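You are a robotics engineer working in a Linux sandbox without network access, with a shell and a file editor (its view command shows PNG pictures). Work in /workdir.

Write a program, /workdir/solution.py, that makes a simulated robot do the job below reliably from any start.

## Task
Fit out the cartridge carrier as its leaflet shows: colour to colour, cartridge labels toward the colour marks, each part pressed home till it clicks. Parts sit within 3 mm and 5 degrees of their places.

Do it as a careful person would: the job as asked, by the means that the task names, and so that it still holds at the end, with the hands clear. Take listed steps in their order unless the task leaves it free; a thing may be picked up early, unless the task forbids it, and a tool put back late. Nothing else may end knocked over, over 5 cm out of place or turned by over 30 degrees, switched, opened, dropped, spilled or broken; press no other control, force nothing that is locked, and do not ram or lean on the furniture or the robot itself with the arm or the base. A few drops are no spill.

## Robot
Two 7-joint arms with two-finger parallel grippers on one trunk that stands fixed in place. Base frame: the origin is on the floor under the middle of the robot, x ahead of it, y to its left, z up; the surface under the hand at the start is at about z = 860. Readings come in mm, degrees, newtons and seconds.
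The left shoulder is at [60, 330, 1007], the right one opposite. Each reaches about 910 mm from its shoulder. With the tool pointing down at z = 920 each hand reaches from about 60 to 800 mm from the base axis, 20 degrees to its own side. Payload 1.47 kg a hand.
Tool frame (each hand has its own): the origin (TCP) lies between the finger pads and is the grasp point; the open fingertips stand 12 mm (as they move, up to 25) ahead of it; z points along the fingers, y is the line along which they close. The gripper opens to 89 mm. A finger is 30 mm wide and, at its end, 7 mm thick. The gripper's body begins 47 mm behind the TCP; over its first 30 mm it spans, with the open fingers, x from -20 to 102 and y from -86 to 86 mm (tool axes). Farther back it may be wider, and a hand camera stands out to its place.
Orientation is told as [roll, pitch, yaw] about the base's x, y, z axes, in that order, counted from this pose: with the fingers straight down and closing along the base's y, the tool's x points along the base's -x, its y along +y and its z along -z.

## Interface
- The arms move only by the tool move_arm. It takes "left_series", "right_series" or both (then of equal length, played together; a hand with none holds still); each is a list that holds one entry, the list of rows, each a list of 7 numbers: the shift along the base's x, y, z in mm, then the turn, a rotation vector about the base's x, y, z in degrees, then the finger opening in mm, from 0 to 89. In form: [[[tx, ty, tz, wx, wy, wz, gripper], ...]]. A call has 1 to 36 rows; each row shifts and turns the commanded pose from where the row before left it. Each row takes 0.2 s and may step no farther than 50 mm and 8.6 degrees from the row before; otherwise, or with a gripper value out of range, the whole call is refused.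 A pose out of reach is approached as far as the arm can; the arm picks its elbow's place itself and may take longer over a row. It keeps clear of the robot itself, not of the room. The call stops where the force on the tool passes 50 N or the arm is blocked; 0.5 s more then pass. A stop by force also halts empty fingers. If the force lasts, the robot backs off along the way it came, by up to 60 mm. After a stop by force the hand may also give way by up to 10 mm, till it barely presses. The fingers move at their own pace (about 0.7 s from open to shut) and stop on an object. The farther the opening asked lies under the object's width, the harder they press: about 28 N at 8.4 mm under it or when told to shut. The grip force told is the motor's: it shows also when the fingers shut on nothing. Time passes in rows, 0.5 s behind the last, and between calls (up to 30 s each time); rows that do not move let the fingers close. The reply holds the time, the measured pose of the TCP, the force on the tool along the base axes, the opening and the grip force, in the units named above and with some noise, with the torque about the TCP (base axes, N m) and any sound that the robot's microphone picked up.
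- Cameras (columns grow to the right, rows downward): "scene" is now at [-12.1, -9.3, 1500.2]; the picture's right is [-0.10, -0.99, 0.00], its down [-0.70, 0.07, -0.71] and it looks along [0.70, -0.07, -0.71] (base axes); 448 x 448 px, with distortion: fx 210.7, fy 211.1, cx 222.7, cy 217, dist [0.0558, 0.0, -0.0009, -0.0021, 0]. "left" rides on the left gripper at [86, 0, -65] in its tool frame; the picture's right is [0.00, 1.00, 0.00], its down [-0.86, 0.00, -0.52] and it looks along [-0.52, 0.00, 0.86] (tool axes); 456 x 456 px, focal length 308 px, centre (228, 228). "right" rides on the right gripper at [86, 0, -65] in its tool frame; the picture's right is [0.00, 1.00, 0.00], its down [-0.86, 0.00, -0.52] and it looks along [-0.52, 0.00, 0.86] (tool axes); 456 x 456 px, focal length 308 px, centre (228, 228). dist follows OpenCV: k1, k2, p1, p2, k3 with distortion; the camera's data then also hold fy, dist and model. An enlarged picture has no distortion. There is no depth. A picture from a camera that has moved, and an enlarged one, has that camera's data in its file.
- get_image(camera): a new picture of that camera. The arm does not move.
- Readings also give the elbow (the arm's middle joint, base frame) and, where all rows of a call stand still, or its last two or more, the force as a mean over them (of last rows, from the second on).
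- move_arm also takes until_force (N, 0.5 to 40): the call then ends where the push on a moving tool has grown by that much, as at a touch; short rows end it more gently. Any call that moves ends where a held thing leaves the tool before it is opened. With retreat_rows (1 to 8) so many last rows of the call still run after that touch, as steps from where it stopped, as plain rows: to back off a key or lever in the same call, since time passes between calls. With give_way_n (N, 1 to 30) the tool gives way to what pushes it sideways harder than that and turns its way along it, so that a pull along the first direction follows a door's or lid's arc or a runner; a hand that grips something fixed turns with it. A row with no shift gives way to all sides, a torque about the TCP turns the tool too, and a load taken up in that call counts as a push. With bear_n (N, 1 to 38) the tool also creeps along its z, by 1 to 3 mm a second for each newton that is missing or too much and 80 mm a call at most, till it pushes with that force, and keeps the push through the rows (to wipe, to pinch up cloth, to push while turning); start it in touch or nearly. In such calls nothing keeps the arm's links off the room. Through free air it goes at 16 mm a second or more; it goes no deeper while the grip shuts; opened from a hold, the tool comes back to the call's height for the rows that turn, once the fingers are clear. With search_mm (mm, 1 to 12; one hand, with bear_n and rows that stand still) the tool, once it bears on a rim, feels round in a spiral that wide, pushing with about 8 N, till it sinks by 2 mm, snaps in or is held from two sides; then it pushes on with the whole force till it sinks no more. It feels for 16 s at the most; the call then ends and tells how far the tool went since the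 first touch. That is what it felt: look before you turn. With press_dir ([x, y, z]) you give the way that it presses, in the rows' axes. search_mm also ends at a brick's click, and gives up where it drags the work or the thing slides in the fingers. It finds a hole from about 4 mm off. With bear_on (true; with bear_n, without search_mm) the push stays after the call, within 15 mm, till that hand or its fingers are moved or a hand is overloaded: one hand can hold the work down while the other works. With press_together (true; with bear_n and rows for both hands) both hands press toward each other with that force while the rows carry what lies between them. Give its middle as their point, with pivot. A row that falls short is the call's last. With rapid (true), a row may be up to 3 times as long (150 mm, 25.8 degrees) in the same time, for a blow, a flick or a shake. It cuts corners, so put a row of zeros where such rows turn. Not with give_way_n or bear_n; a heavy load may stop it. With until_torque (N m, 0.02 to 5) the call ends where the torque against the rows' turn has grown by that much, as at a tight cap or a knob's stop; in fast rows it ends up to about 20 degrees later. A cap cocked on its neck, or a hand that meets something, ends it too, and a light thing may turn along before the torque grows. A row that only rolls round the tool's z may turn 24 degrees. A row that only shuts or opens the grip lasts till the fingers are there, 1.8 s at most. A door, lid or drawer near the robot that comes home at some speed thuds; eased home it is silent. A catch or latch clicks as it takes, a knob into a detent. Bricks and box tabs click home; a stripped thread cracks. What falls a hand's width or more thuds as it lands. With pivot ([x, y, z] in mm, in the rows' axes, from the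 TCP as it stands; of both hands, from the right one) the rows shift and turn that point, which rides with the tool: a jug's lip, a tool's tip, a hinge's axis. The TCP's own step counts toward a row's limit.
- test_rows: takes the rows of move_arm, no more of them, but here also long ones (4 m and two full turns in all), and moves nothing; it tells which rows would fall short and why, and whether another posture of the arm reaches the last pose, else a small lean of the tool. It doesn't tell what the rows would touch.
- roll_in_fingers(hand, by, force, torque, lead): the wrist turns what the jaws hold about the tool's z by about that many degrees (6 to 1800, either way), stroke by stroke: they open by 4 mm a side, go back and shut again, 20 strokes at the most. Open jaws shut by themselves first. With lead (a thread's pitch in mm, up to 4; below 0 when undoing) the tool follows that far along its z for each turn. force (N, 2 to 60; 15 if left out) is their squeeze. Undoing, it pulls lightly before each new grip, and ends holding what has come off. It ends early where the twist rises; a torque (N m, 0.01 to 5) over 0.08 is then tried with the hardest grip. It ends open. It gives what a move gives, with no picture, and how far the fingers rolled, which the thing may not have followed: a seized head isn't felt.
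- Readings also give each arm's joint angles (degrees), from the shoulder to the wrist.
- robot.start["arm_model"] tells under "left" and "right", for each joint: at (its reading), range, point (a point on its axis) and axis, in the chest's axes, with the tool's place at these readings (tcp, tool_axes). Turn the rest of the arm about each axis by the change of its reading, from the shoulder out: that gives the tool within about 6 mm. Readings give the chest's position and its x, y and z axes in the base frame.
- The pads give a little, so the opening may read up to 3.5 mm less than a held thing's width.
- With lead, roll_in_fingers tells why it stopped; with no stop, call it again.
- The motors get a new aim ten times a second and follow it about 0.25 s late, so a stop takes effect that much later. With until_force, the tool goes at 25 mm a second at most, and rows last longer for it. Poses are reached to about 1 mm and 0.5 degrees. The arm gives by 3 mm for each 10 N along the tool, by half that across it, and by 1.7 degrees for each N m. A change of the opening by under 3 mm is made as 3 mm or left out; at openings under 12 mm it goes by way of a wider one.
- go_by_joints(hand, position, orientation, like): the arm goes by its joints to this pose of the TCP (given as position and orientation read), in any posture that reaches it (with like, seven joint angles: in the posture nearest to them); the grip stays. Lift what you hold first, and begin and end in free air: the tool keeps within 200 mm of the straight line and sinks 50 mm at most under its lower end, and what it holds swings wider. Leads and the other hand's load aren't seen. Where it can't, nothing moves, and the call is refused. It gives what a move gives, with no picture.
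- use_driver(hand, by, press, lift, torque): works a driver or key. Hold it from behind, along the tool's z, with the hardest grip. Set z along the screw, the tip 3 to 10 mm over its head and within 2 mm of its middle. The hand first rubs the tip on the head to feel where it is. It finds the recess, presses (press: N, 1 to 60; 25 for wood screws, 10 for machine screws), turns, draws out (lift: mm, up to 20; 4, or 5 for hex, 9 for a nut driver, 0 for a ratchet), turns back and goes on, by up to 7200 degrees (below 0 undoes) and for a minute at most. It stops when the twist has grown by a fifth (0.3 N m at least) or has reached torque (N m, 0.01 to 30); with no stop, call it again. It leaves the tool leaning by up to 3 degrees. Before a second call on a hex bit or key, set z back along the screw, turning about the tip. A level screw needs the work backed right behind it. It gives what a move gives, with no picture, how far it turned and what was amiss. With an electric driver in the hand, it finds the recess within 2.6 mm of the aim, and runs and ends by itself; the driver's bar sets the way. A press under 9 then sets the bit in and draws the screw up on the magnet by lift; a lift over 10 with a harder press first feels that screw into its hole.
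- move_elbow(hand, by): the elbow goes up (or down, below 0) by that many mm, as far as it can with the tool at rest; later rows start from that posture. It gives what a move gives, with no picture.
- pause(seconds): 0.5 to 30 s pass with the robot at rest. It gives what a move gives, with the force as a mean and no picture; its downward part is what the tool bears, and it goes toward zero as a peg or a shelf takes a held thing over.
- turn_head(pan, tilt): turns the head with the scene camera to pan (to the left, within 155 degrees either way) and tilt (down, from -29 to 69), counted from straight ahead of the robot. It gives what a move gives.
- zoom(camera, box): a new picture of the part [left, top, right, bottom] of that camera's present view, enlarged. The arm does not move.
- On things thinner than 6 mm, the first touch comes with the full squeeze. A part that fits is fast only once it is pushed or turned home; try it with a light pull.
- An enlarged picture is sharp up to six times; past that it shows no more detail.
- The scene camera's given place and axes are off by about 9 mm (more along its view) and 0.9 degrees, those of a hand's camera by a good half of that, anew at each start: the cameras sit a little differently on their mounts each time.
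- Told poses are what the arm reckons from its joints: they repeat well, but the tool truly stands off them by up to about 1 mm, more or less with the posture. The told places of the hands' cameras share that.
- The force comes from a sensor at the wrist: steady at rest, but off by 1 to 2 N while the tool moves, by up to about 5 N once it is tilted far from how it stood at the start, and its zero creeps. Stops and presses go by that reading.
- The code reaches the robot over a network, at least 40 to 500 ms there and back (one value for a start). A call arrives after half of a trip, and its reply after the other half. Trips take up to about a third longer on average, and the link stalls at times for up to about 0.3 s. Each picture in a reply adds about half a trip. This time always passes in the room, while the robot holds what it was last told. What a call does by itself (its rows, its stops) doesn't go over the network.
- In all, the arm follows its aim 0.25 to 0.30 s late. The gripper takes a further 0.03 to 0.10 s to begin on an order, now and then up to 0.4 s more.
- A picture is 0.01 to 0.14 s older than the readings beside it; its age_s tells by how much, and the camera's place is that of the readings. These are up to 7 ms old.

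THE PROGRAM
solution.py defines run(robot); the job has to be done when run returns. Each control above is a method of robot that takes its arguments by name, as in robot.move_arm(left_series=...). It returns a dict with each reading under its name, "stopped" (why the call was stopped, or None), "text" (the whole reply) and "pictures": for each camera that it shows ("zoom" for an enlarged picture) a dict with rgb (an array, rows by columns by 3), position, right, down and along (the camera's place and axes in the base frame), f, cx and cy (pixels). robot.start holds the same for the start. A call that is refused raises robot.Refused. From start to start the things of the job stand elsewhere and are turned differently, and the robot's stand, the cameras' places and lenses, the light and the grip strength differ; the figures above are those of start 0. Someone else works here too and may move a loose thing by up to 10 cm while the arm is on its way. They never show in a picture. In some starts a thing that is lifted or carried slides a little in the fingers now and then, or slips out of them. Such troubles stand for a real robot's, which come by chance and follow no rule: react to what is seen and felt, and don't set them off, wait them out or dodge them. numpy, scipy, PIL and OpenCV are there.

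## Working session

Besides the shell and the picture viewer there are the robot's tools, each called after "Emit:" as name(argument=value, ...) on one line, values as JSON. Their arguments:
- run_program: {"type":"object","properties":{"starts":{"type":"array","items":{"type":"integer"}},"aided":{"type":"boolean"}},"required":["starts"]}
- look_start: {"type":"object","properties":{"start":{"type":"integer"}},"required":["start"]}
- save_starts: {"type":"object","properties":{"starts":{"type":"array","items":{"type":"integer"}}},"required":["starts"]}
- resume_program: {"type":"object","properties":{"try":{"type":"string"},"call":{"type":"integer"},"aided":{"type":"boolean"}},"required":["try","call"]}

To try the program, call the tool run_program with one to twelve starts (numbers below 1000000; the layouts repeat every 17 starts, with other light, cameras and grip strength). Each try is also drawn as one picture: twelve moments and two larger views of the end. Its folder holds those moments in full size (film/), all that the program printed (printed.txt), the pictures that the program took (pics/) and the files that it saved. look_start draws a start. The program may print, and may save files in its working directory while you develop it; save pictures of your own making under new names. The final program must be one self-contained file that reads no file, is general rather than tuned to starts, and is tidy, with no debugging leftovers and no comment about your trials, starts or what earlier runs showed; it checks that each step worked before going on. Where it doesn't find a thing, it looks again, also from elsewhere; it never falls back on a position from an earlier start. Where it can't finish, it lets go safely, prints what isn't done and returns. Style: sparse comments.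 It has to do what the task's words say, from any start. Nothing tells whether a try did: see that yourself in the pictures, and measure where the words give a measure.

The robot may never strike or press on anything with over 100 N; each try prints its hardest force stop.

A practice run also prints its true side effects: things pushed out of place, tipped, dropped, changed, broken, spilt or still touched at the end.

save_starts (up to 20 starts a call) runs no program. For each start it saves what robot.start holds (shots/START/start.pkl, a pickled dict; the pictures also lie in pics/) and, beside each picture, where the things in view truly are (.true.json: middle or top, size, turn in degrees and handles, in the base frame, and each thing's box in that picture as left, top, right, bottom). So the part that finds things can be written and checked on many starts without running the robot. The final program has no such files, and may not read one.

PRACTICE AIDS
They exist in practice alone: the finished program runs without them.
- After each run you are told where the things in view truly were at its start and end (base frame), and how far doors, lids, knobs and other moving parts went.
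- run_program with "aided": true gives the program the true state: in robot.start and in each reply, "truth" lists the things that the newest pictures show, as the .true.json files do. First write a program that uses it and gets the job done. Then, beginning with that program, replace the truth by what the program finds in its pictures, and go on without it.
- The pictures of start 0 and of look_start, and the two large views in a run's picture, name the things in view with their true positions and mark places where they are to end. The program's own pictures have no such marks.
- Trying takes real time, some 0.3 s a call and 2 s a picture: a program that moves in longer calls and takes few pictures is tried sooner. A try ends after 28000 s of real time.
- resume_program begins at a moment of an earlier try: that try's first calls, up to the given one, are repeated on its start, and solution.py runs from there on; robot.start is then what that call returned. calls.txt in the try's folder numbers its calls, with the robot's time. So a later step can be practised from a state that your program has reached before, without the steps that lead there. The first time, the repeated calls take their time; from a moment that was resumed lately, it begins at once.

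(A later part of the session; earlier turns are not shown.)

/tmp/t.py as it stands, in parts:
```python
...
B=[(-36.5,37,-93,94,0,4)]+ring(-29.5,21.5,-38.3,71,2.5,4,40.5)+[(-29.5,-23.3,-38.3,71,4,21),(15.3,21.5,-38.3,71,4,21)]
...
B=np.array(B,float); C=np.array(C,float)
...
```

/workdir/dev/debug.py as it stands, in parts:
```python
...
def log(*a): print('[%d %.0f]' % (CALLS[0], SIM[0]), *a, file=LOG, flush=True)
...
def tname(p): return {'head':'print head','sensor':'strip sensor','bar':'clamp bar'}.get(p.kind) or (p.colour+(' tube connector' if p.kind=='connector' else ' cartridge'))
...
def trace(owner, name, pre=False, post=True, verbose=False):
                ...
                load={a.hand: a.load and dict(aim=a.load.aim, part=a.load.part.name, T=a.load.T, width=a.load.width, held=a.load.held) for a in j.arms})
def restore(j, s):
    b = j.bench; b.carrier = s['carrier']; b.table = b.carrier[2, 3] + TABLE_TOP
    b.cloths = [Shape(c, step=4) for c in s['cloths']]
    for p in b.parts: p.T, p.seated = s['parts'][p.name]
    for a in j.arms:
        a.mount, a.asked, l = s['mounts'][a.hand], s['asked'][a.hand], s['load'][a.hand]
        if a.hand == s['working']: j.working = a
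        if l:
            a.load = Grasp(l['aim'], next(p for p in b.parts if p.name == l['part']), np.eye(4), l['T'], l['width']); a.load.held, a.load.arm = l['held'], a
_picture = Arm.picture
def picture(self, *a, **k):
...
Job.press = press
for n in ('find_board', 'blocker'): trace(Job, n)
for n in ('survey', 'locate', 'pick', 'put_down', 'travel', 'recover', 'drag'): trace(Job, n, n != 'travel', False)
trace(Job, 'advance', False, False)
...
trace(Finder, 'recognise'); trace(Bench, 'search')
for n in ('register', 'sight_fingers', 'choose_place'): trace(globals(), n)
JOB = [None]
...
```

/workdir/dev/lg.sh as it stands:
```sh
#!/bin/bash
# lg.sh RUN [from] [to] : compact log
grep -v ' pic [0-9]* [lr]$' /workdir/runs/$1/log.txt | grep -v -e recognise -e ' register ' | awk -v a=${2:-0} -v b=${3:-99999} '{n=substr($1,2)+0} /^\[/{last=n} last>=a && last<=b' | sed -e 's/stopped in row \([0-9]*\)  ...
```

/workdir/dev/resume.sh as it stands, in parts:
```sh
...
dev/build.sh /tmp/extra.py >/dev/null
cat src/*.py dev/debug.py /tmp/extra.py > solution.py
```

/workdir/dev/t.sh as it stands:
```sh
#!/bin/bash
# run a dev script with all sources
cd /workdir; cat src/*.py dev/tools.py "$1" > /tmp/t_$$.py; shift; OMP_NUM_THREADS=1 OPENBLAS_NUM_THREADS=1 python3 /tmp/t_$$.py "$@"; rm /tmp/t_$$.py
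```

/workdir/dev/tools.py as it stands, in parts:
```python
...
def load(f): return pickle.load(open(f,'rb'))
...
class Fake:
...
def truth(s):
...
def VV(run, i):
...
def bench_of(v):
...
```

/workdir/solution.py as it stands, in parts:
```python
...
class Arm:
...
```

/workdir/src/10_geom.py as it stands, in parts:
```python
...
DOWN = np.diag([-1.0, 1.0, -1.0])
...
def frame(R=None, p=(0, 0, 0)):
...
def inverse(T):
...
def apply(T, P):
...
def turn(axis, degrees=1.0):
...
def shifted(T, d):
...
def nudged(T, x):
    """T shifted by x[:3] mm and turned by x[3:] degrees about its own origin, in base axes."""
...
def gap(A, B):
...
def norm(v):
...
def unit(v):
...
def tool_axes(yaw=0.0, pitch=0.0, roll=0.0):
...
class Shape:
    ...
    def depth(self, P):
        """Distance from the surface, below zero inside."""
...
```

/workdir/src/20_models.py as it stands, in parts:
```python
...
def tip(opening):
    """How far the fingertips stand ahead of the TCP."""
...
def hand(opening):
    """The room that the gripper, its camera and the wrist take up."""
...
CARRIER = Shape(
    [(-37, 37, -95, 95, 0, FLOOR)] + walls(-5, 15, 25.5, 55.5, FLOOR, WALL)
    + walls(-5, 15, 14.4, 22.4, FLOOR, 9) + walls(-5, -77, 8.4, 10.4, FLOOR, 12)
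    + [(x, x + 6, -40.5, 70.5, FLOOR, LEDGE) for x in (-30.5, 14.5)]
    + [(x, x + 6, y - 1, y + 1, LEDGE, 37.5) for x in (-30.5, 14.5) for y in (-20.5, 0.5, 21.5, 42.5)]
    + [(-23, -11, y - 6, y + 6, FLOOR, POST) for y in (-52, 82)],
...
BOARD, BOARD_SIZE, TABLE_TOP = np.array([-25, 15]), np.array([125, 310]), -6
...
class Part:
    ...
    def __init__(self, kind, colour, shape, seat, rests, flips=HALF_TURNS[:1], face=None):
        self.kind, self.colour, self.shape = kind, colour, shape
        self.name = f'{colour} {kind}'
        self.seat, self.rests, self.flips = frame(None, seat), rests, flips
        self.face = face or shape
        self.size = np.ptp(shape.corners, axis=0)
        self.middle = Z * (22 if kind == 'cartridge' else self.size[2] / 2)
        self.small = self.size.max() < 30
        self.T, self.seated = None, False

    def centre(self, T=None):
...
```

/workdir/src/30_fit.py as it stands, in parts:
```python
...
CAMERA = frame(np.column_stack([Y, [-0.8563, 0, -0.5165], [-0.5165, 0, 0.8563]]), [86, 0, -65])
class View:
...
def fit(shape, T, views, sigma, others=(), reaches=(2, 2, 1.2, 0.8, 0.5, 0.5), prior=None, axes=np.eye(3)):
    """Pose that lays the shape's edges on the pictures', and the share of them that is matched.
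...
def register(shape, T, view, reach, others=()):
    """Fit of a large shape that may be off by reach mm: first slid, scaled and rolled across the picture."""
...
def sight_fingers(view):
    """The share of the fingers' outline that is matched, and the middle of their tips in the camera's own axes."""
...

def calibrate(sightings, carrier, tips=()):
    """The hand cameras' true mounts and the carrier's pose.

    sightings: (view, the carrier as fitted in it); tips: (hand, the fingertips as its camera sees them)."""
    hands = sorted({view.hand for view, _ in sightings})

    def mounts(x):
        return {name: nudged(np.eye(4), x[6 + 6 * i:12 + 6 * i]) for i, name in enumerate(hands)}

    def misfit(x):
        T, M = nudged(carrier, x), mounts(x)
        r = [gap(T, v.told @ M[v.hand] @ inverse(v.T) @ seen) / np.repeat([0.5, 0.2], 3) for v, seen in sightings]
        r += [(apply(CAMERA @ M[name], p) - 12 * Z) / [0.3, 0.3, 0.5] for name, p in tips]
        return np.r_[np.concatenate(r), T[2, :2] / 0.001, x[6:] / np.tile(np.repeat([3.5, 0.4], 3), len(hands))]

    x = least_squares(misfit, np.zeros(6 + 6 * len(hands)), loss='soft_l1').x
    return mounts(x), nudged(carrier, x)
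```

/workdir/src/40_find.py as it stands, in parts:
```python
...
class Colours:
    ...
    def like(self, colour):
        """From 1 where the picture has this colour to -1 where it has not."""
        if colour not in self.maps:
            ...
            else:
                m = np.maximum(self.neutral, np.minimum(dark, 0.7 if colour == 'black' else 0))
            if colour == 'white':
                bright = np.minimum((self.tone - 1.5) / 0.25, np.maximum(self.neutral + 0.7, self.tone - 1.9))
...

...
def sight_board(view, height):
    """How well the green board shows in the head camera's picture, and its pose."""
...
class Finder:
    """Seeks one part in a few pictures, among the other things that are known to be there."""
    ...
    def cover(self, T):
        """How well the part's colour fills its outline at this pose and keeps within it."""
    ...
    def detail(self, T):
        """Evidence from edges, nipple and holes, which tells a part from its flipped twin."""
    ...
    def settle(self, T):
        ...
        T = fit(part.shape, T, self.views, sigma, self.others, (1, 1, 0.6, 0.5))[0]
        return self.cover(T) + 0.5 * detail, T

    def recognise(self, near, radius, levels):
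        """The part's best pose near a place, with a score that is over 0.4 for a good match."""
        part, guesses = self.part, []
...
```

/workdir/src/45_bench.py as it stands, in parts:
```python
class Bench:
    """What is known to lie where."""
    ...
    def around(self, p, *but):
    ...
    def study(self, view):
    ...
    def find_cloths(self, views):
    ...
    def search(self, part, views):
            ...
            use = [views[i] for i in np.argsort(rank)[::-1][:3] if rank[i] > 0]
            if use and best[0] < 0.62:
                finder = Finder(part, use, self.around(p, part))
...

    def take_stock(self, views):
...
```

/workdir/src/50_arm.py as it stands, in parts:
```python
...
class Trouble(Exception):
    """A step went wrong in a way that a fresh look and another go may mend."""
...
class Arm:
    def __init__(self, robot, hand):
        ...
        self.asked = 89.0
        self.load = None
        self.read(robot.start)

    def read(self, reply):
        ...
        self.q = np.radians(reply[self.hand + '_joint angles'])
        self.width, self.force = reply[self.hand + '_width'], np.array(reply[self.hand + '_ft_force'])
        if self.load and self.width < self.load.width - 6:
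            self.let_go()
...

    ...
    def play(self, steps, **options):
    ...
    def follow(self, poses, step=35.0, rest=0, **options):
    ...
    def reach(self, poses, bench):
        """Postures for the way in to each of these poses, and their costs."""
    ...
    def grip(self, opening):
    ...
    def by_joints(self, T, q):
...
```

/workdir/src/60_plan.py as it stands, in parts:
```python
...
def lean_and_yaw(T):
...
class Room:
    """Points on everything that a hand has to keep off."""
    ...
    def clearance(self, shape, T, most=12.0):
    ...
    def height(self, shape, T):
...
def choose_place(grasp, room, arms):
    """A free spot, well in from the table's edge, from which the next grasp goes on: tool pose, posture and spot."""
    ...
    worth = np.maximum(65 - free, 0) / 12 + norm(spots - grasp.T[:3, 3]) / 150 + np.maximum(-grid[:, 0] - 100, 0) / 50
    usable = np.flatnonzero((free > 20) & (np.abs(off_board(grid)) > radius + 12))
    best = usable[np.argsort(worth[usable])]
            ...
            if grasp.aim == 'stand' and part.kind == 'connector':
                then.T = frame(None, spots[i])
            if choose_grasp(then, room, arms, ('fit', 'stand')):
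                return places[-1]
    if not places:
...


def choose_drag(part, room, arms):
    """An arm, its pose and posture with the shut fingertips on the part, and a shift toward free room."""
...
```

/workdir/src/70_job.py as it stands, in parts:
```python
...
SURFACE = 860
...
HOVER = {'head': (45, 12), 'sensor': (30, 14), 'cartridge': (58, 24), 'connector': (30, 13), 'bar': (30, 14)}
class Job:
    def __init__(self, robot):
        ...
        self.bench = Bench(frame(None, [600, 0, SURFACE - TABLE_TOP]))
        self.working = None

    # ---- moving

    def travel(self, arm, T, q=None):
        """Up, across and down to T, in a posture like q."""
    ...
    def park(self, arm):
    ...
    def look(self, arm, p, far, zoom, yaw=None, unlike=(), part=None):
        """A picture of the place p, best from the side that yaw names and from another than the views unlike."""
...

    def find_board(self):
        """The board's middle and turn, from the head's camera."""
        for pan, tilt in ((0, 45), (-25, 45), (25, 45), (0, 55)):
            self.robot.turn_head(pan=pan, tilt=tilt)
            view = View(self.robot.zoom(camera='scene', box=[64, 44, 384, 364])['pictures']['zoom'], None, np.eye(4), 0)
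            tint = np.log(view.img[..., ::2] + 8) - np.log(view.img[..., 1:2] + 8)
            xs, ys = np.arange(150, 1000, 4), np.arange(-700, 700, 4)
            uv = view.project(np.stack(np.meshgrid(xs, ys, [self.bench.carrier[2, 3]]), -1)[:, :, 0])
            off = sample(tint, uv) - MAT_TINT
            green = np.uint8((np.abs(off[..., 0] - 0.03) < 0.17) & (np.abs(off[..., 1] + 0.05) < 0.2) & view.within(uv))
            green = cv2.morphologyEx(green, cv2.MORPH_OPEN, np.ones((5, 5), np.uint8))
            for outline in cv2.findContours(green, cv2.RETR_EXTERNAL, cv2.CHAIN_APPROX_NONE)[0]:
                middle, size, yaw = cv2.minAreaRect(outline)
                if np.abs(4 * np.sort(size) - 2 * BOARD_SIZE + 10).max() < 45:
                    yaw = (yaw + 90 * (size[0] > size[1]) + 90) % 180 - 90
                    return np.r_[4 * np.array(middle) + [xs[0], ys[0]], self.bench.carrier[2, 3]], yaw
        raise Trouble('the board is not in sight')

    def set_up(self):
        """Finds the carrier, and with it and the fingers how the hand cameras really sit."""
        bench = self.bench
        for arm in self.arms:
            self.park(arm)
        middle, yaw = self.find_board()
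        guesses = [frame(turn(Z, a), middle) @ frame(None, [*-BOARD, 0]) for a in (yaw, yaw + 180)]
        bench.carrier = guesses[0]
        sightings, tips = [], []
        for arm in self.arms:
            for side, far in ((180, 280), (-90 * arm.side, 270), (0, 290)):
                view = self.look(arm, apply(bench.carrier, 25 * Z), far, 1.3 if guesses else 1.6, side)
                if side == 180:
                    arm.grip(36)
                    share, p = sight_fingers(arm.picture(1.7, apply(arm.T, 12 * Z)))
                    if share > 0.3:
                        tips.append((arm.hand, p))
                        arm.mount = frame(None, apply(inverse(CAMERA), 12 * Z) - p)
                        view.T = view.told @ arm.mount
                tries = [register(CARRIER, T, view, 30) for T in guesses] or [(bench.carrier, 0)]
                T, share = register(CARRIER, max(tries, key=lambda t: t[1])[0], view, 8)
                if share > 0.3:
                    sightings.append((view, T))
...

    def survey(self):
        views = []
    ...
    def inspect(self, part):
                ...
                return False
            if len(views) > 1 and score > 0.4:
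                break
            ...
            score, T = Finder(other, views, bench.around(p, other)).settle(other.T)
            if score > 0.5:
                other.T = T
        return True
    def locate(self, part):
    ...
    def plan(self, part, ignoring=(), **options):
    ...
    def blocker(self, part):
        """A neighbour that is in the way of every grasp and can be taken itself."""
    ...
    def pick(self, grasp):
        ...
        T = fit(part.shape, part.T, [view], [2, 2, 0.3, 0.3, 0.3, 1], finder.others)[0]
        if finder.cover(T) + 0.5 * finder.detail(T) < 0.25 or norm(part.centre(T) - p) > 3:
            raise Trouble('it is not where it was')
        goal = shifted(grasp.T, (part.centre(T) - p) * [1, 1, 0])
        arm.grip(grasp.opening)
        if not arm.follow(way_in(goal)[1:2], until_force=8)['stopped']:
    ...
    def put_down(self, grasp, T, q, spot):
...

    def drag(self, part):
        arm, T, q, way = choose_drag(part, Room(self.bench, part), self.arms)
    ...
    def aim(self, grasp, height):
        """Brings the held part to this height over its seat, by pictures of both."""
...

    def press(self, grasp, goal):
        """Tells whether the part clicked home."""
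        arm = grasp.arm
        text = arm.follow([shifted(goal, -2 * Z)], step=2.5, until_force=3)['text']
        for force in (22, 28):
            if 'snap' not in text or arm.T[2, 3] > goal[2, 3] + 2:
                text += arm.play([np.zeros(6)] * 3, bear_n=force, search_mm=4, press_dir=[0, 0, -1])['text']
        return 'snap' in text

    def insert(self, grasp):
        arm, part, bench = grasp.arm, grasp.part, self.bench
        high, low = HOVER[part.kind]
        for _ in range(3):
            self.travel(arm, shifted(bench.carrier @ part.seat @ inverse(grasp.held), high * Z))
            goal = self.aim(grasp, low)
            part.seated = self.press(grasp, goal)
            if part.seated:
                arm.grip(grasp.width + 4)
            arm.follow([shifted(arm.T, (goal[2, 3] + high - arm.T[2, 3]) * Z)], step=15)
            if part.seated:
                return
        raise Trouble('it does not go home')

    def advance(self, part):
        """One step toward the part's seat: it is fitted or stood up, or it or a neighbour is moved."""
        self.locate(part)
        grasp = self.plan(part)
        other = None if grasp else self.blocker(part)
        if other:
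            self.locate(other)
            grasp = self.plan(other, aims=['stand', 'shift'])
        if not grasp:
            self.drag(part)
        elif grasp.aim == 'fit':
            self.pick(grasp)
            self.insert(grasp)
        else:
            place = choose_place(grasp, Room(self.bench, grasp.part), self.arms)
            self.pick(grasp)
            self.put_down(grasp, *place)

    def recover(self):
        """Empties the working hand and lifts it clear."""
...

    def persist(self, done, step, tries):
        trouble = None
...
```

View /workdir/m.png

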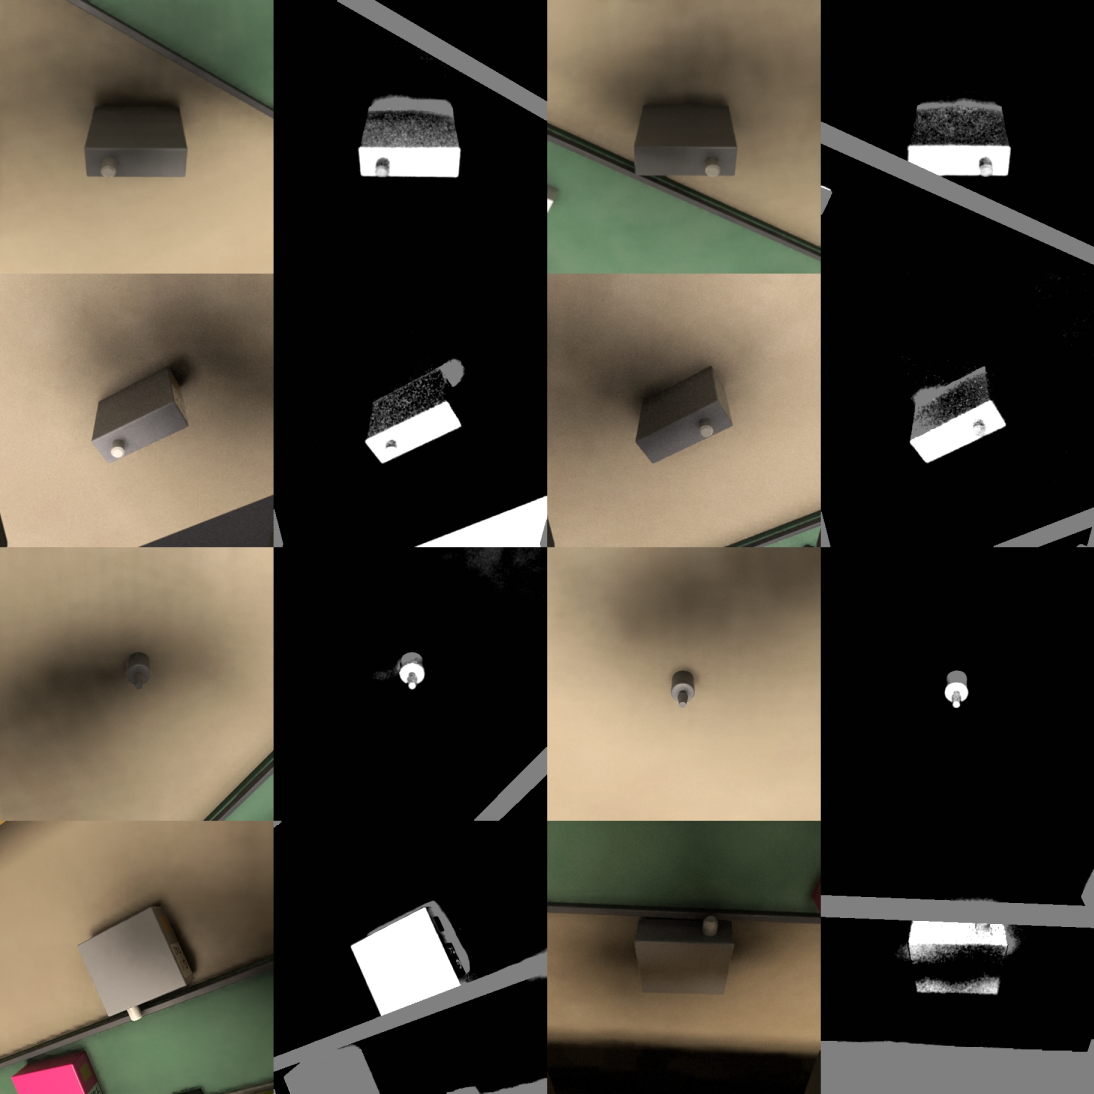

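```bash
cd /workdir; python3 - <<'E'
s=open('src/40_find.py').read()
s=s.replace('''                m = np.maximum(self.neutral, np.minimum(dark, 0.7 if colour == 'black' else 0))
''','''                dim = np.minimum(dark, 0.7) if colour == 'black' else np.minimum((0.7 - self.tone) / 0.15, 0)
                m = np.maximum(self.neutral, dim)
''')
open('src/40_find.py','w').write(s)
E
cat > dev/hover_test.py <<'E'
import re
rng=np.random.default_rng(0); pos=[]; neg=[]; seen=set()
for run in sorted(glob.glob('runs/'+sys.argv[1])):
    run=run[5:]; txt=open(f'runs/{run}/log.txt').read()
    for m in re.finditer(r'\] pick <\w+ (\w+ \w+) .*\n(?:.*by_joints.*\n|.*move.*\n)*.* pic (\d+) ',txt):
        v=VV(run,int(m[2])); b=bench_of(v); part=next(p for p in b.parts if p.name==m[1]); p=part.centre()
        key=(run,m[1],*np.round(p/8))
        if key in seen: continue
        seen.add(key); b.study(v); f=Finder(part,[v],b.around(p,part))
        for k in range(3):
            d=turn(Z,rng.uniform(0,360))@X*[0,rng.uniform(6,15),rng.uniform(15,40)][k]
            T0=shifted(part.T,d); T,sh=fit(part.shape,T0,[v],[2,2,.3,.3,.3,1],f.others)
            (neg if k else pos).append((f.cover(T),f.detail(T),sh,norm(part.centre(T)-p-d),run,m[2],m[1],norm(d)))
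print(len(pos))
for name,g in (('cov+.5det',lambda r:r[0]+.5*r[1]),('cov+det',lambda r:max(r[0],0)*.5+r[1]),('share',lambda r:r[2]),('mix',lambda r:max(r[0],0)*.3+r[2])):
    print(name,'pos low',np.sort([g(r) for r in pos])[:8],'neg high',np.sort([g(r) for r in neg if r[3]<3])[-8:])
g=lambda r:max(r[0],0)*.3+r[2]
for r in sorted(pos,key=g)[:6]+sorted(neg,key=g)[-6:]: print(np.array(r[:4]),r[4:7],'%.0f'%r[7])
E
(dev/t.sh dev/inspect_test.py '01[24]*' 'grey|black|white' > /tmp/o1 2>&1 &  dev/t.sh dev/hover_test.py '01[24]*' > /tmp/o2 2>&1; wait); cat /tmp/o1 /tmp/o2
```

```text
012_start10 76 grey cartridge s 0.40 det 0.48 [-0.53  0.15  0.06] 0
012_start6 140 grey connector s 0.37 det 0.30 [ 0.03  0.52 -1.15] 1
014_start0 58 grey cartridge s 0.30 det 0.39 [ 1.54 -0.71  0.71] 0
52 mean score 0.801 det 0.426 time 0.67
143
cov+.5det pos low [0.05 0.06 0.15 0.31 0.32 0.33 0.33 0.34] neg high [0.22 0.22 0.24 0.25 0.28 0.3  0.36 0.56]
cov+det pos low [-0.03 -0.    0.08  0.15  0.17  0.24  0.27  0.28] neg high [0.09 0.11 0.15 0.15 0.16 0.18 0.39 0.43]
share pos low [0.2  0.21 0.22 0.24 0.3  0.31 0.31 0.33] neg high [0.29 0.31 0.31 0.32 0.32 0.34 0.36 0.6 ]
mix pos low [0.25 0.26 0.33 0.38 0.41 0.43 0.43 0.43] neg high [0.32 0.33 0.34 0.38 0.4  0.41 0.42 0.74]
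[ 0.09 -0.07  0.22  0.59] ('014_start5', '30', 'amber head') 0
[ 0.07 -0.04  0.24  0.42] ('014_start5', '21', 'amber head') 0
[ 0.39 -0.12  0.21  0.9 ] ('012_start10', '129', 'black connector') 0
[ 0.6  -0.13  0.2   1.17] ('012_start10', '164', 'blue connector') 0
[0.23 0.16 0.34 1.14] ('012_start10', '143', 'grey connector') 0
[0.23 0.2  0.36 0.78] ('014_start6', '114', 'grey connector') 0
[-0.44  0.43  0.34  1.42] ('012_start6', '155', 'white bar') 14
[0.24 0.03 0.31 0.54] ('014_start0', '26', 'orange sensor') 12
[ 0.29 -0.09  0.31  1.1 ] ('014_start6', '92', 'yellow cartridge') 17
[0.16 0.07 0.36 1.37] ('012_start6', '50', 'orange sensor') 9
[ 0.33 -0.05  0.32  0.94] ('014_start6', '92', 'yellow cartridge') 7
[0.5  0.14 0.6  1.66] ('014_start0', '178', 'white bar') 8
```

```bash
cd /workdir; W=170 dev/lg.sh 014_start0 100 143 | grep -v -e 'move r {}' -e 'search [a-z]* [a-z]* -> 0.[5-9]' | tail -22; grep -h -A12 SLIP runs/014_start[46]/log.txt | grep -e SLIP -e 'inspect.*True' | cut -c1-170
```

```text
[107 268] insert <fit orange sensor right w16 o30 at [ 517.6 -247.2 902.4] lean 0 yaw -153>
[109 274] held pic 31 0.48 [-0.8 0. -0.8] [ 0.1 -0.1 -0.1] true-est [-1.4 -1. -0.5] tilt 0/0
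[110 274] fit carrier 0.50 [0.53, 0.4, 0.39, -0.16, -0.05, 0.06]
[112 276] move r uf6 [ 616.7 -191. 918.7] F [ 0. -0.1 -0.4] w 16.0 | 
[113 278] move r uf3 [ 616.4 -191.2 913.5] F [-0.2 -0.4 -0.4] w 16.0 | TOUCH
[114 281] move r search22 [ 616.2 -191.5 906.5] F [ 0. -0.4 0.3] w 16.0 | the right tool went since the first touch: [-0.8, -0.3, -6.9] heard: snap stopped in row 3 (righ
[114 281] PRESS orange sensor True off goal [-0.9 -0.6 1. 0.3 -0.2 -0. ]
[116 284] locate black cartridge
[121 298] inspect black cartridge True pic 34 [800.9 20.2 872.8] [1.0, -0.1, 0.0] true-est [-1.9 -1.9 0.2] tilt 90/90
[121 298] choose_place -> (T[ 529.8 -347.2 894. ] z[-0.4, -0.58, -0.71], [ 0.5 0.6 -0.4 1.4 -0.3 1.8 2.4], [ 515.6 -367.9 865.8])
[121 298] pick <shift black cartridge right w50 o64 at [775.9 22.2 888. ] lean 45 yaw 176>
[129 321] put_down <shift black cartridge right w50 o64 at [775.9 22.2 888. ] lean 45 yaw 176> T[ 529.8 -347.2 894. ] z[-0.4, -0.58, -0.71] [ 0.5 0.6 -0.4 1.4 -0.3 1.8 2.
[131 329] held pic 36 0.69 [-1.2 -0.4 -0.7] [ 0.3 -0.1 -0.4] true-est [-1.7 -0.8 0.3] tilt 90/91
[133 334] move r uf3 [ 528.6 -347.9 893.6] F [-0.3 -0.9 1.9] w 50.0 | TOUCH
[135 337] locate black cartridge
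[138 344] inspect black cartridge False pic 37 [ 515.6 -367.4 877.8] [-0.6, -0.8, -0.0] true-est [-1.3 -0.3 1.2] tilt 90/90
[104 257]   SLIP orange sensor stand part at [ 465.3 -259.5  911. ] tool y [0.56, 0.81, -0.16] z [-0.77, 0.44, -0.46] secs since grip 8.1
[114 280]   inspect orange sensor True pic 34 [ 442.3 -293.9  876.4] [-0.7, -0.7, 0.0] true-est [-0.3  0.9 -0.4] tilt 90/90
[104 260]   SLIP orange sensor fit part at [ 561.6 -171.5  942.5] tool y [-0.98, -0.18, 0.0] z [-0.0, 0.01, -1.0] secs since grip 4.1
[114 279]   inspect orange sensor True pic 34 [ 565.3 -230.8  875.7] [0.4, -0.9, 0.0] true-est [-0.3 -0.2  0.3] tilt 90/90
[630 1454]   SLIP yellow connector stand part at [ 552.3 -302.3  912.1] tool y [-0.88, 0.1, 0.46] z [-0.39, -0.68, -0.62] secs since grip 8.2
[640 1475]   inspect yellow connector True pic 143 [ 511.7 -303.8  872.2] [0.5, -0.9, -0.0] true-est [-0.7 -0.2 -0.2] tilt 94/92
```

```bash
cd /workdir; grep -H 'inspect.*False' runs/01[24]*/log.txt | grep -v 'start0.*pink conn' | sed -e 's/runs.//' -e 's/.log.txt//' -e 's/  */ /g' | cut -c1-170; grep -h SLIP runs/012*/log.txt | cut -c1-170; cat runs/014_start6/printed.txt | head; grep -i -e moved -e slip -e someone runs/014_start*/calls.txt | cut -c1-200 | head -5
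```

```text
012_start10:[84 225] inspect amber head False pic 28 T[688. 93.9 859.8] z[-0.0, -0.0, 1.0] true-est [ 58. -62.9 0.2] tilt 0/0
012_start10:[616 1342] inspect grey connector False pic 144 T[313.8 -24.9 859.8] z[0.0, -0.0, 1.0] true-est [ 0.2 -1.1 -0.3] tilt 0/0
014_start0:[138 344] inspect black cartridge False pic 37 [ 515.6 -367.4 877.8] [-0.6, -0.8, -0.0] true-est [-1.3 -0.3 1.2] tilt 90/90
seated 13 calls 708 sim 1628.2 real 1095
```

```bash
cd /workdir; python3 - <<'E'
s=open('src/40_find.py').read()
s=s.replace("return self.cover(T) + 0.5 * detail, T","return self.cover(T) + 0.8 * detail, T")
s=s.replace("with a score that is over 0.4 for","with a score that is over 0.5 for")
open('src/40_find.py','w').write(s)

s=open('src/45_bench.py').read()
s=s.replace("best[0] < 0.62","best[0] < 0.72")
open('src/45_bench.py','w').write(s)

s=open('src/20_models.py').read()
s=s.replace("self.T, self.seated = None, False","self.T, self.seated, self.doubted, self.was = None, False, None, []")
open('src/20_models.py','w').write(s)

s=open('src/50_arm.py').read()
s=s.replace("        self.load = None\n","        self.load, self.clicked = None, False\n")
s=s.replace("""        self.width, self.force = reply[self.hand + '_width'], np.array(reply[self.hand + '_ft_force'])
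""","""        self.width = reply[self.hand + '_width']
        self.clicked |= 'snap' in reply.get('text', '')
""")
open('src/50_arm.py','w').write(s)

s=open('src/60_plan.py').read()
s=s.replace("""    usable = np.flatnonzero(""","""    worth += sum(6 * (norm((spots - p)[:, :2]) < 40) for p in part.was)
    usable = np.flatnonzero(""")
s=s.replace("""                then.T = frame(None, spots[i])
""","""                then.T = frame(None, spots[i])
            then.T = shifted(then.T, 10 * unit((spots[i] - arms[-1].kin.point[0]) * [1, 1, 0]))
""")
a=s.index('def choose_drag')
s=s[:a]+'''def shoving_pose(part, room, R, way):
    """The lowest pose with these axes from which the shut fingers can push the part that way, if there is one."""
    skin, middle, shape = apply(part.T, part.shape.skin), part.centre(), hand(0)
    for z in np.arange(skin[:, 2].min() + 1.5, skin[:, 2].max() - 2, 1.5):
        T = frame(R, np.r_[middle[:2], z] - tip(0) * R[:, 2])
        while shape.depth(apply(inverse(T), skin)).min() < 2.5:
            T = shifted(T, -1.5 * unit(way))
        path = [shifted(T, d) for d in (30 * Z, 12 * Z, 0, way / 2, way)]
        if all(room.height(shape, U) > 1 and room.clearance(shape, U) > 1.2 for U in path):
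            return T


def choose_shove(part, room, arms):
    """An arm, its pose and posture with the shut fingers behind the part, and a push toward free room."""
    skin, nearest, options = apply(part.T, part.shape.skin), KDTree(room.points), []
    for angle in range(0, 360, 30):
        way = 28 * turn(Z, angle) @ X
        gaps = [nearest.query(skin + s * way)[0].min() for s in (0, 0.15, 0.3, 0.6, 0.9)]
        axes = [turn(Y, -lean) @ tool_axes(angle + yaw) for lean in (0, 14) for yaw in range(0, 360, 90)]
        poses = [shoving_pose(part, room, R, way) for R in axes if min(gaps) > gaps[0] - 0.5]
        poses = [T for T in poses if T is not None]
        for arm in arms if poses else ():
            q, cost = arm.reach(poses, room.bench)
            cost += [T[2, 3] / 2 - 10 * T[0, 2] - min(gaps[-1], 20) / 2 for T in poses]
            options += [(c, arm, T, posture, way) for c, T, posture in zip(cost, poses, q) if np.isfinite(c)]
    if not options:
        raise Trouble('there is no way to take it')
    return min(options, key=first)[1:]
'''
s=s.replace("T[2, 3] / 2 - 10 * T[0, 2]","T[2, 3] / 2 + 10 * abs(T[0, 2])")
open('src/60_plan.py','w').write(s)

s=open('src/70_job.py').read()
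s=s.replace("        self.working = None\n\n    # ---- moving","        self.working = self.trouble = None\n\n    # ---- moving")
a=s.index('    def find_board'); b=s.index('    def survey')
s=s[:a]+'''    def find_board(self):
        for pan, tilt in ((0, 45), (-25, 45), (25, 45), (0, 55)):
            self.robot.turn_head(pan=pan, tilt=tilt)
            picture = self.robot.zoom(camera='scene', box=[64, 44, 384, 364])['pictures']['zoom']
            score, T = sight_board(View(picture, None, np.eye(4), 0), SURFACE - TABLE_TOP)
            if score > 0.3:
                return T
        raise Trouble('the board is not in sight')

    def set_up(self):
        """Finds the carrier, and with it and the fingers how the hand cameras really sit."""
        bench, sightings, tips = self.bench, [], {}
        for arm in self.arms:
            self.park(arm)
        board = self.find_board()
        guesses = [board @ frame(turn(Z, a)) @ frame(None, [*-BOARD, 0]) for a in (0, 180)]
        bench.carrier = guesses[0]
        for arm in self.arms:
            arm.mount, enough = np.eye(4), len(sightings) + 3
            for side, far in ((180, 280), (-90, 270), (0, 290), (90, 300), (150, 330), (-30, 250)):
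                if len(sightings) == enough:
                    break
                view = self.look(arm, apply(bench.carrier, 25 * Z), far, 1.21 if guesses else 1.6, side * arm.side)
                if arm.hand not in tips:
                    arm.grip(36)
                    share, p = sight_fingers(arm.picture(1.7, apply(arm.T, 12 * Z)))
                    if share > 0.38:
                        tips[arm.hand], arm.mount = p, frame(None, apply(inverse(CAMERA), 12 * Z) - p)
                        view.T = view.told @ arm.mount
                tries = [register(CARRIER, T, view, 75) for T in guesses] or [register(CARRIER, bench.carrier, view, 15)]
                T, share = max(tries, key=lambda t: t[1])
                if share > 0.33:
                    sightings.append((view, T))
                    if guesses:
                        bench.carrier, guesses = frame(turn(Z, lean_and_yaw(T @ frame(DOWN))[1]), T[:3, 3]), []
        if guesses:
            raise Trouble('the carrier is not in sight')
        mounts, carrier, agreeing = calibrate(sightings, bench.carrier, tips)
        if any(agreeing.count(arm.hand) < 2 for arm in self.arms):
            raise Trouble('the views of the carrier disagree')
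        bench.carrier, bench.table = carrier, carrier[2, 3] + TABLE_TOP
        for arm in self.arms:
            arm.mount = mounts[arm.hand]
        return True

'''+s[b:]
s=s.replace("if len(views) > 1 and score > 0.4:","if len(views) > 1 and score > 0.5:").replace("            if score > 0.5:\n                other.T = T","            if score > 0.6:\n                other.T = T")
s=s.replace('''        if finder.cover(T) + 0.5 * finder.detail(T) < 0.25 or norm(part.centre(T) - p) > 3:
            raise Trouble('it is not where it was')
        goal = shifted(grasp.T, (part.centre(T) - p) * [1, 1, 0])
''','''        there = max(finder.cover(T), 0) / 2 + finder.detail(T) > 0.2 and norm(part.centre(T) - p) < 3
        if not there and (part.doubted is None or norm(part.doubted - p) > 3):
            part.doubted = p
            raise Trouble('it is not where it was')
        goal = shifted(grasp.T, (part.centre(T) - p) * [there, there, 0])
''')
a=s.index('    def drag'); b=s.index('    def aim')
s=s[:a]+'''    def shove(self, part):
        arm, T, q, way = choose_shove(part, Room(self.bench, part), self.arms)
        self.travel(arm, shifted(T, 50 * Z), q)
        arm.grip(0)
        if not arm.follow([T], step=4, until_force=4)['stopped']:
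            arm.follow([shifted(T, way)], step=3, until_force=5)
            part.T = shifted(part.T, 0.8 * gap(T, arm.T)[:3] * [1, 1, 0])
        arm.follow([shifted(arm.T, -way / 10), shifted(arm.T, 50 * Z - way / 10)], step=10)

'''+s[b:]
a=s.index('    def press'); b=s.index('    def recover')
s=s[:a]+'''    def press(self, grasp, goal):
        """Tells whether the part clicked home."""
        arm = grasp.arm
        arm.clicked = False
        arm.follow([shifted(goal, -2 * Z)], step=2.5, until_force=3)
        if arm.T[2, 3] > goal[2, 3] + 4:
            arm.play([np.zeros(6)] * 3, bear_n=22, search_mm=4, press_dir=[0, 0, -1])
        if arm.T[2, 3] < goal[2, 3] + 4 and (not arm.clicked or arm.T[2, 3] > goal[2, 3] + 2):
            arm.follow([shifted(arm.T, -13 * Z)], step=1, until_force=24)
        return arm.clicked

    def insert(self, grasp):
        arm, part, bench = grasp.arm, grasp.part, self.bench
        high, low = HOVER[part.kind]
        for _ in range(3):
            self.travel(arm, shifted(bench.carrier @ part.seat @ inverse(grasp.held), high * Z))
            goal = self.aim(grasp, low)
            part.seated = self.press(grasp, goal)
            if part.seated:
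                arm.grip(grasp.width + 4)
            arm.follow([shifted(arm.T, (goal[2, 3] + high - arm.T[2, 3]) * Z)], step=15)
            if part.seated:
                return
        raise Trouble('it does not go home')

    def advance(self, part):
        """One step toward the part's seat: it is fitted or stood up, or it or a neighbour is moved."""
        self.locate(part)
        grasp = self.plan(part)
        other = None if grasp else self.blocker(part)
        if other:
            self.locate(other)
            grasp = self.plan(other, aims=['stand', 'shift'])
        if not grasp:
            self.shove(part)
        elif grasp.aim == 'fit':
            self.pick(grasp)
            self.insert(grasp)
        else:
            grasp.part.was.append(grasp.part.centre())
            place = choose_place(grasp, Room(self.bench, grasp.part), self.arms)
            self.pick(grasp)
            self.put_down(grasp, *place)
        return part.seated

'''+s[b:]
a=s.index('    def persist'); 
s=s[:a]+'''    def withdraw(self):
        for arm in sorted(self.arms, key=lambda a: a is not self.working):
            self.park(arm)
        return True

    def persist(self, step, tries):
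        """Repeats a step, clearing up after each trouble, until it tells that it is done."""
        for _ in range(tries):
            try:
                if self.trouble:
                    self.recover()
                self.trouble = None
                if step():
                    return True
            except (Trouble, self.robot.Refused) as error:
                self.trouble = error
        return False

    def run(self):
        parts = self.bench.parts
        if self.persist(self.set_up, 3):
            for part in parts:
                if not self.persist(lambda: self.advance(part), 14):
                    break
        missing, reason = [p.name for p in parts if not p.seated], self.trouble
        if not self.persist(self.withdraw, 3):
            print('The hands could not be withdrawn:', self.trouble)
        print(f'Not fitted: {", ".join(missing)} ({reason}).' if missing else 'Every part clicked home.')


def run(robot):
    Job(robot).run()
'''
open('src/70_job.py','w').write(s)

s=open('src/30_fit.py').read()
a=s.index('def calibrate')
s=s[:a]+'''def calibrate(sightings, carrier, tips):
    """The hand cameras' true mounts, the carrier's pose, and the hands of the sightings that agree with it.

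    sightings: (view, the carrier as fitted in it); tips: for each hand, the fingertips as its camera sees them."""

    def mounts(x):
        return {'left': nudged(np.eye(4), x[6:12]), 'right': nudged(np.eye(4), x[12:])}

    def misfit(x):
        T, M = nudged(carrier, x), mounts(x)
        r = [gap(T, v.told @ M[v.hand] @ inverse(v.T) @ seen) / np.repeat([0.5, 0.2], 3) for v, seen in sightings]
        r += [(apply(CAMERA @ M[name], p) - 12 * Z) / [0.3, 0.3, 0.5] for name, p in tips.items()]
        return np.r_[np.concatenate(r), T[2, :2] / 0.001, x[6:] / np.tile(np.repeat([3.5, 0.4], 3), 2)]

    best = least_squares(misfit, np.zeros(18), loss='soft_l1')
    agreeing = [v.hand for i, (v, _) in enumerate(sightings) if norm(best.fun[6 * i:6 * i + 6]) < 12]
    return mounts(best.x), nudged(carrier, best.x), agreeing
'''
open('src/30_fit.py','w').write(s)

s=open('dev/debug.py').read()
s=s.replace("'recover', 'drag'","'recover', 'shove'").replace("'choose_place')","'choose_place', 'choose_shove')")
s=s.replace("for n in ('find_board', 'blocker'): trace(Job, n)","for n in ('find_board', 'blocker', 'set_up'): trace(Job, n)")
open('dev/debug.py','w').write(s)
E
cat > /tmp/a.py <<'E'
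for run in ('014_start0','014_start2','014_start10','014_start5','014_start14','014_start8'):
    l=open(f'runs/{run}/log.txt').read(); v=VV(run,1); f=VV(run,2); f.T=f.told; sh,p=sight_fingers(f)
    v.T=v.told@frame(None, apply(inverse(CAMERA), 12 * Z) - p)
    t=time.time(); out=[]
    for d in ([0,0,0],[40,-30,0],[-35,40,0]):
        T,s=register(CARRIER,shifted(v.p['carrier'],d),v,75); out.append('%s %.2f'%(T[:3,3].round(0),s))
    print(run,*out,'flip %.2f'%register(CARRIER,v.p['carrier']@frame(turn(Z,180),[-50,30,0]),v,75)[1],'%.1f'%((time.time()-t)/4))
    if run=='014_start2': continue
    S=[];tips={}
    for i in (1,3,4,5,7,8):
        v=VV(run,i)
        if i in (1,5):
            f=VV(run,i+1); f.T=f.told; tips[v.hand]=sight_fingers(f)[1]
        v.T=v.told@frame(None, apply(inverse(CAMERA), 12 * Z) - tips[v.hand])
        U,s=register(CARRIER,T if i==1 else frame(None,S[0][1][:3,3]),v,15); S.append((v,U)); print('%.2f'%s,end=' ')
    M,C,ag=calibrate(S,frame(None,T[:3,3]),tips); print(C[:3,3],len(ag),[round(norm(gap(C, v.told @ M[v.hand] @ inverse(v.T) @ U) / np.repeat([0.5, 0.2], 3)),1) for v,U in S])
job=Job(Fake(0)); v=VV('014_start0',125); exec(open('dev/debug.py').read().split('def restore')[1].split('_picture')[0].join(['def restore','']))
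restore(job,VV('014_start0',126).p['state']); b=job.bench; part=b.parts[10]; part.T=v.p['parts'][part.name][0]
t=time.time(); arm,T,q,way=choose_shove(part,Room(b,part),job.arms); print(arm.hand,apply(T,tip(0)*Z),lean_and_yaw(T),way,part.centre(),time.time()-t)
E
dev/t.sh /tmp/a.py
```

```text
014_start0 [ 620. -113.  865.] 0.50 [ 620. -113.  865.] 0.50 [ 620. -113.  865.] 0.50 flip 0.33 1.8
0.50 0.46 0.49 0.52 0.52 0.60 [ 621.66 -113.33  865.81] 6 [np.float64(1.8), np.float64(1.2), np.float64(3.9), np.float64(2.7), np.float64(1.1), np.float64(1.8)]
014_start2 [571. -67. 866.] 0.65 [574. -65. 869.] 0.49 [571. -67. 866.] 0.65 flip 0.43 1.8
014_start10 [569. -63. 865.] 0.55 [569. -63. 865.] 0.55 [567. -65. 860.] 0.28 flip 0.19 1.8
0.54 0.54 0.58 0.53 0.50 0.58 [570.81 -63.75 865.71] 6 [np.float64(1.5), np.float64(1.5), np.float64(1.6), np.float64(1.5), np.float64(1.3), np.float64(1.6)]
014_start5 [571. -64. 866.] 0.57 [571. -64. 866.] 0.57 [571. -64. 866.] 0.57 flip 0.22 1.9
0.57 0.59 0.60 0.54 0.52 0.54 [570.81 -63.9  865.7 ] 6 [np.float64(1.0), np.float64(1.9), np.float64(2.1), np.float64(2.0), np.float64(2.1), np.float64(1.3)]
014_start14 [ 624. -114.  866.] 0.48 [ 624. -114.  866.] 0.47 [ 624. -114.  866.] 0.45 flip 0.23 1.7
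0.49 0.48 0.50 0.52 0.46 0.53 [ 620.89 -114.92  866.03] 6 [np.float64(2.1), np.float64(1.2), np.float64(1.8), np.float64(1.6), np.float64(2.1), np.float64(1.6)]
014_start8 [572. -64. 865.] 0.53 [572. -64. 865.] 0.53 [572. -64. 865.] 0.52 flip 0.33 2.0
0.53 0.52 0.52 0.61 0.58 0.60 [570.77 -64.28 866.01] 6 [np.float64(1.2), np.float64(1.4), np.float64(1.4), np.float64(1.6), np.float64(1.0), np.float64(1.4)]
right [ 454.79 -148.15  861.02] (array([ 0., -0.,  0.]), np.float64(180.0)) [ 0. 28.  0.] [ 454.79 -118.15  864.49] 4.881113052368164
```

```bash
cd /workdir; python3 - <<'E'
s=open('src/70_job.py').read()
s=s.replace('''                tries = [register(CARRIER, T, view, 75) for T in guesses] or [register(CARRIER, bench.carrier, view, 15)]
                T, share = max(tries, key=lambda t: t[1])
''','''                rough = [register(CARRIER, T, view, 75)[0] for T in guesses] or [bench.carrier]
                T, share = max((register(CARRIER, T, view, 14) for T in rough), key=lambda t: t[1])
''')
s=s.replace('''        bench = self.bench
        if part.T is not None:
            p = part.centre()''','''        bench = self.bench
        if part.T is not None:
            p = part.centre()''')
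open('src/70_job.py','w').write(s)
E
cat > /tmp/extra.py <<'E'
_f = Arm.follow
def follow(self, poses, step=35.0, rest=0, **o):
    if o.get('until_force') == 24 and STEPWISE[0]:
        for f in (8, 12, 16, 20, 24):
            r = _f(self, [shifted(self.T, -13 * Z)], step, rest, until_force=f)
            if self.clicked: log('  CLICKFORCE', self.load.part.name, f); break
        else: return r
        return _f(self, [shifted(self.T, -13 * Z)], step, rest, **o)
    return _f(self, poses, step, rest, **o)
Arm.follow = follow
_p = Arm.play
def play(self, steps, **o):
    if STEPWISE[0] and 'search_mm' in o: o['bear_n'] = 9
    return _p(self, steps, **o)
Arm.play = play
STEPWISE = [False]
def MAIN(job):
    STEPWISE[0] = abs(job.left.T[0, 3] - KEY) < 0.5
    log('STEPWISE', STEPWISE[0]); job.run()
E
python3 - <<'E'
import pickle
x=[pickle.load(open(f'/workdir/shots/{n}/start.pkl','rb'))['left_position'][0] for n in range(17)]
print(x); open('/tmp/extra.py','a').write(f'KEY = {x[11]}\n')
E
cat src/*.py dev/debug.py /tmp/extra.py > solution.py; python3 -c "import ast;ast.parse(open('solution.py').read())"; cat dev/survey_test.py; timeout 500 dev/t.sh dev/survey_test.py 014_start14 014_start8 2>&1 | cut -c1-200 | head -40
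```

```text
[379.5, 384.6, 380.8, 500.7, 371.1, 389.3, 380.0, 386.6, 457.8, 362.7, 370.6, 385.9, 380.8, 457.1, 384.1, 382.3, 377.8]
cal=load('dev/cal007.pkl'); cal.update(load('dev/cal008.pkl'))
ims=[]
for s in map(int,sys.argv[1:]):
    M,Tc=cal[s]; t=time.time(); B=Bench(Tc); tr=truth(s)
    views=[B.study(V(f'runs/007_start{s}/{h}{k}.pkl',M)) for h in 'lr' for k in '0123']
    t1=time.time()
    B.find_cloths(views); B.take_stock(views); o='%d %.0fs: '%(s,time.time()-t1)
    for p in B.parts:
        if p.T is None: o+=p.name+' NONE | '; continue
        c=apply(p.T,Z*p.size[2]/2); t=tr[tname(p)]
        o+='%s%s %.2f e%.0f t%.0f | '%(p.colour[:3],p.kind[:3],p.score,norm(c-t['centre']),np.degrees(np.arccos(p.T[2,2]))-t['tilt'])
    print(o)
    for i in (0,3,4,7): ims.append(draw(views[i],B.others(),1))
mont(ims,'m%s.png'%sys.argv[1],4)
Traceback (most recent call last):
  File "/tmp/t_4076.py", line 1601, in <module>
    for s in map(int,sys.argv[1:]):
             ~~~^^^^^^^^^^^^^^^^^^
ValueError: invalid literal for int() with base 10: '014_start14'
```

```bash
cd /workdir; cat > dev/survey_test.py <<'E'
import re
for run in sys.argv[1:]:
    txt=open(f'runs/{run}/log.txt').read(); i0=int(re.search(r'survey\n(?:.*by_joints.*\n)*.* pic (\d+)',txt)[1])
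    vs=[VV(run,i) for i in range(i0,i0+10)]; B=Bench(vs[0].p['carrier']); tr={}
    for v in vs:
        th=v.p['truth']; th=th.get('things',th) if isinstance(th,dict) else th
        for t in th or []: tr[t['name']]=t
    if not tr: tr=truth(int(run.split('start')[1])%17)
    t1=time.time(); views=[B.study(v) for v in vs]; S={}; _s=Bench.search
    def search(s,p,v): S[p.name]=_s(s,p,v)
    B.search=lambda p,v: search(B,p,v)
    B.find_cloths(views); B.take_stock(views); o='%s %.0fs: '%(run,time.time()-t1)
    for p in B.parts:
        if p.T is None: o+=p.name+' NONE | '; continue
        c=apply(p.T,Z*p.size[2]/2); t=tr[tname(p)]; e=norm(c-t['centre']); tl=np.degrees(np.arccos(np.clip(p.T[2,2],-1,1)))-t.get('tilt',0)
        if e>4 or abs(tl)>8 or S[p.name]<0.6: o+='%s%s %.2f e%.0f t%.0f | '%(p.colour[:3],p.kind[:3],S[p.name],e,tl)
    print(o)
E
(dev/t.sh dev/survey_test.py 014_start14 014_start8 014_start0 014_start10 > /tmp/o1 2>&1 & dev/t.sh dev/survey_test.py 014_start5 014_start4 014_start6 > /tmp/o2 2>&1; wait); cat /tmp/o1 /tmp/o2
```

```text
014_start14 25s: blacon 0.39 e2 t-1 | blucon 0.83 e1 t-8 | yelcon 0.70 e2 t-8 | 
014_start8 19s: grecar 0.96 e5 t8 | blacon 0.47 e1 t-6 | grecon 0.60 e1 t-3 | whibar 1.06 e3 t20 | 
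014_start0 31s: blacar 0.59 e3 t-1 | pincon 0.48 e2 t1 | 
014_start10 22s: 
014_start5 27s: blacar 0.45 e1 t0 | 
014_start4 18s: grecon 0.54 e1 t-3 | 
014_start6 18s: 
```

Emit:
run_program(starts=[1,2,3,5,7,8,9,11,12,13,14,15], aided=true)

```text
start 1: the simulator could not run this start; take another

start 2: the simulator could not run this start; take another

start 3: the simulator could not run this start; take another

start 5: the simulator could not run this start; take another

start 7: the simulator could not run this start; take another

start 8: the simulator could not run this start; take another

start 9: the simulator could not run this start; take another

start 11: the simulator could not run this start; take another

start 12: the simulator could not run this start; take another

start 13: the simulator could not run this start; take another

start 14: the simulator could not run this start; take another

start 15: the simulator could not run this start; take another
```

```bash
cd /workdir; ls -d runs/015* 2>/dev/null; ls runs/015_start1 2>/dev/null | head; python3 -c "
import importlib.util as u
s=u.spec_from_file_location('s','solution.py');m=u.module_from_spec(s);s.loader.exec_module(m);print('imports ok')"; df -h /workdir | tail -1; du -sh runs; free -g | head -2
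```

```text
runs/015_start1
runs/015_start11
runs/015_start12
runs/015_start13
runs/015_start14
runs/015_start15
runs/015_start2
runs/015_start3
runs/015_start5
runs/015_start7
runs/015_start8
runs/015_start9
log.txt
pics
printed.txt
solution.py
v001.pkl
v002.pkl
v003.pkl
v004.pkl
v005.pkl
v006.pkl
imports ok
/dev/vda        252G  3.4G   78G   5% /
2.0G	runs
               total        used        free      shared  buff/cache   available
Mem:               3           0           3           0           0           3
```

```bash
cd /workdir; for s in 1 2 3 5 7 8 9 11 12 13 14 15; do d=runs/015_start$s; echo $s $(stat -c %y $d/solution.py | cut -c12-19) $(stat -c %y $d/log.txt | cut -c12-19) $(grep -c 'PRESS.*True' $d/log.txt) "$(tail -1 $d/log.txt | cut -c1-80)" "$(cat $d/printed.txt | tail -1 | cut -c1-80)"; done; ps aux --sort=-rss | head -5 | cut -c1-150; dmesg 2>/dev/null | tail -3
```

```text
1 09:15:44 10:26:01 1 [140 444]    held pic 40 0.56 [ 0.2 -0.  -0.3] [-0.7  2.   0.4] true-est [-0.1   
2 09:15:43 10:25:59 1 [124 334]    held pic 35 0.69 [ 0.3 -0.1  0.3] [-0.2  0.6  0.1] true-est [ 0.3 - 
3 09:15:32 09:47:58 0 [144 476]    move r {} [616.6 -98.1 933.7] F [ 0.1  0.6 -0.5] w 44.0 |  
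5 09:15:32 09:25:05 1 [123 378]    pic 37 r 
7 09:15:22 10:26:08 2 [146 388] pick <stand black cartridge left w50 o64 at [616.3 131.9 894.2] lean 1 
8 09:15:43 10:26:09 2 [136 415] pick <stand black cartridge right w50 o64 at [439.7  96.4 894.3] lean  
9 09:15:33 10:26:02 1 [134 374]   recognise -> (1.14, T[ 607.9 -288.6  865.9] z[0.01, 0.01, 1.0]) 
11 09:15:22 10:26:01 2 [160 482]    held pic 40 0.50 [0.3 0.3 0.7] [-0.  -0.5 -0.2] true-est [-0.   0.9 
12 09:15:22 10:26:13 2 [136 366] pick <shift black cartridge left w50 o64 at [559.3 216.  894.8] lean 0 
13 09:15:43 10:26:02 1 [114 386]   recognise -> (0.81, T[ 534.9 -318.9  889.1] z[-0.01, -0.0, -1.0]) 
14 09:15:21 10:26:10 2 [177 429] pick <stand black cartridge left w50 o64 at [ 542.8 -149.2  904.9] lea 
15 09:15:33 10:26:01 1 [143 423]    held pic 39 0.57 [ 5.8  0.3 -4.6] [-0.4  4.9 -0.1] true-est [ 0.5   
USER       PID %CPU %MEM    VSZ   RSS TTY      STAT START   TIME COMMAND
root         1  1.6  0.3  67548 13400 ?        S<Ll 06:40   3:46 /process_api --firecracker-init --addr 0.0.0.0:2024 --max-ws-buffer-size 32768 --bloc
agent     4567  100  0.1   7112  4236 ?        R    10:27   0:00 ps aux --sort=-rss
agent      448  0.0  0.0   6000  3472 ?        Ss   06:40   0:01 bash /dev/fd/3
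```

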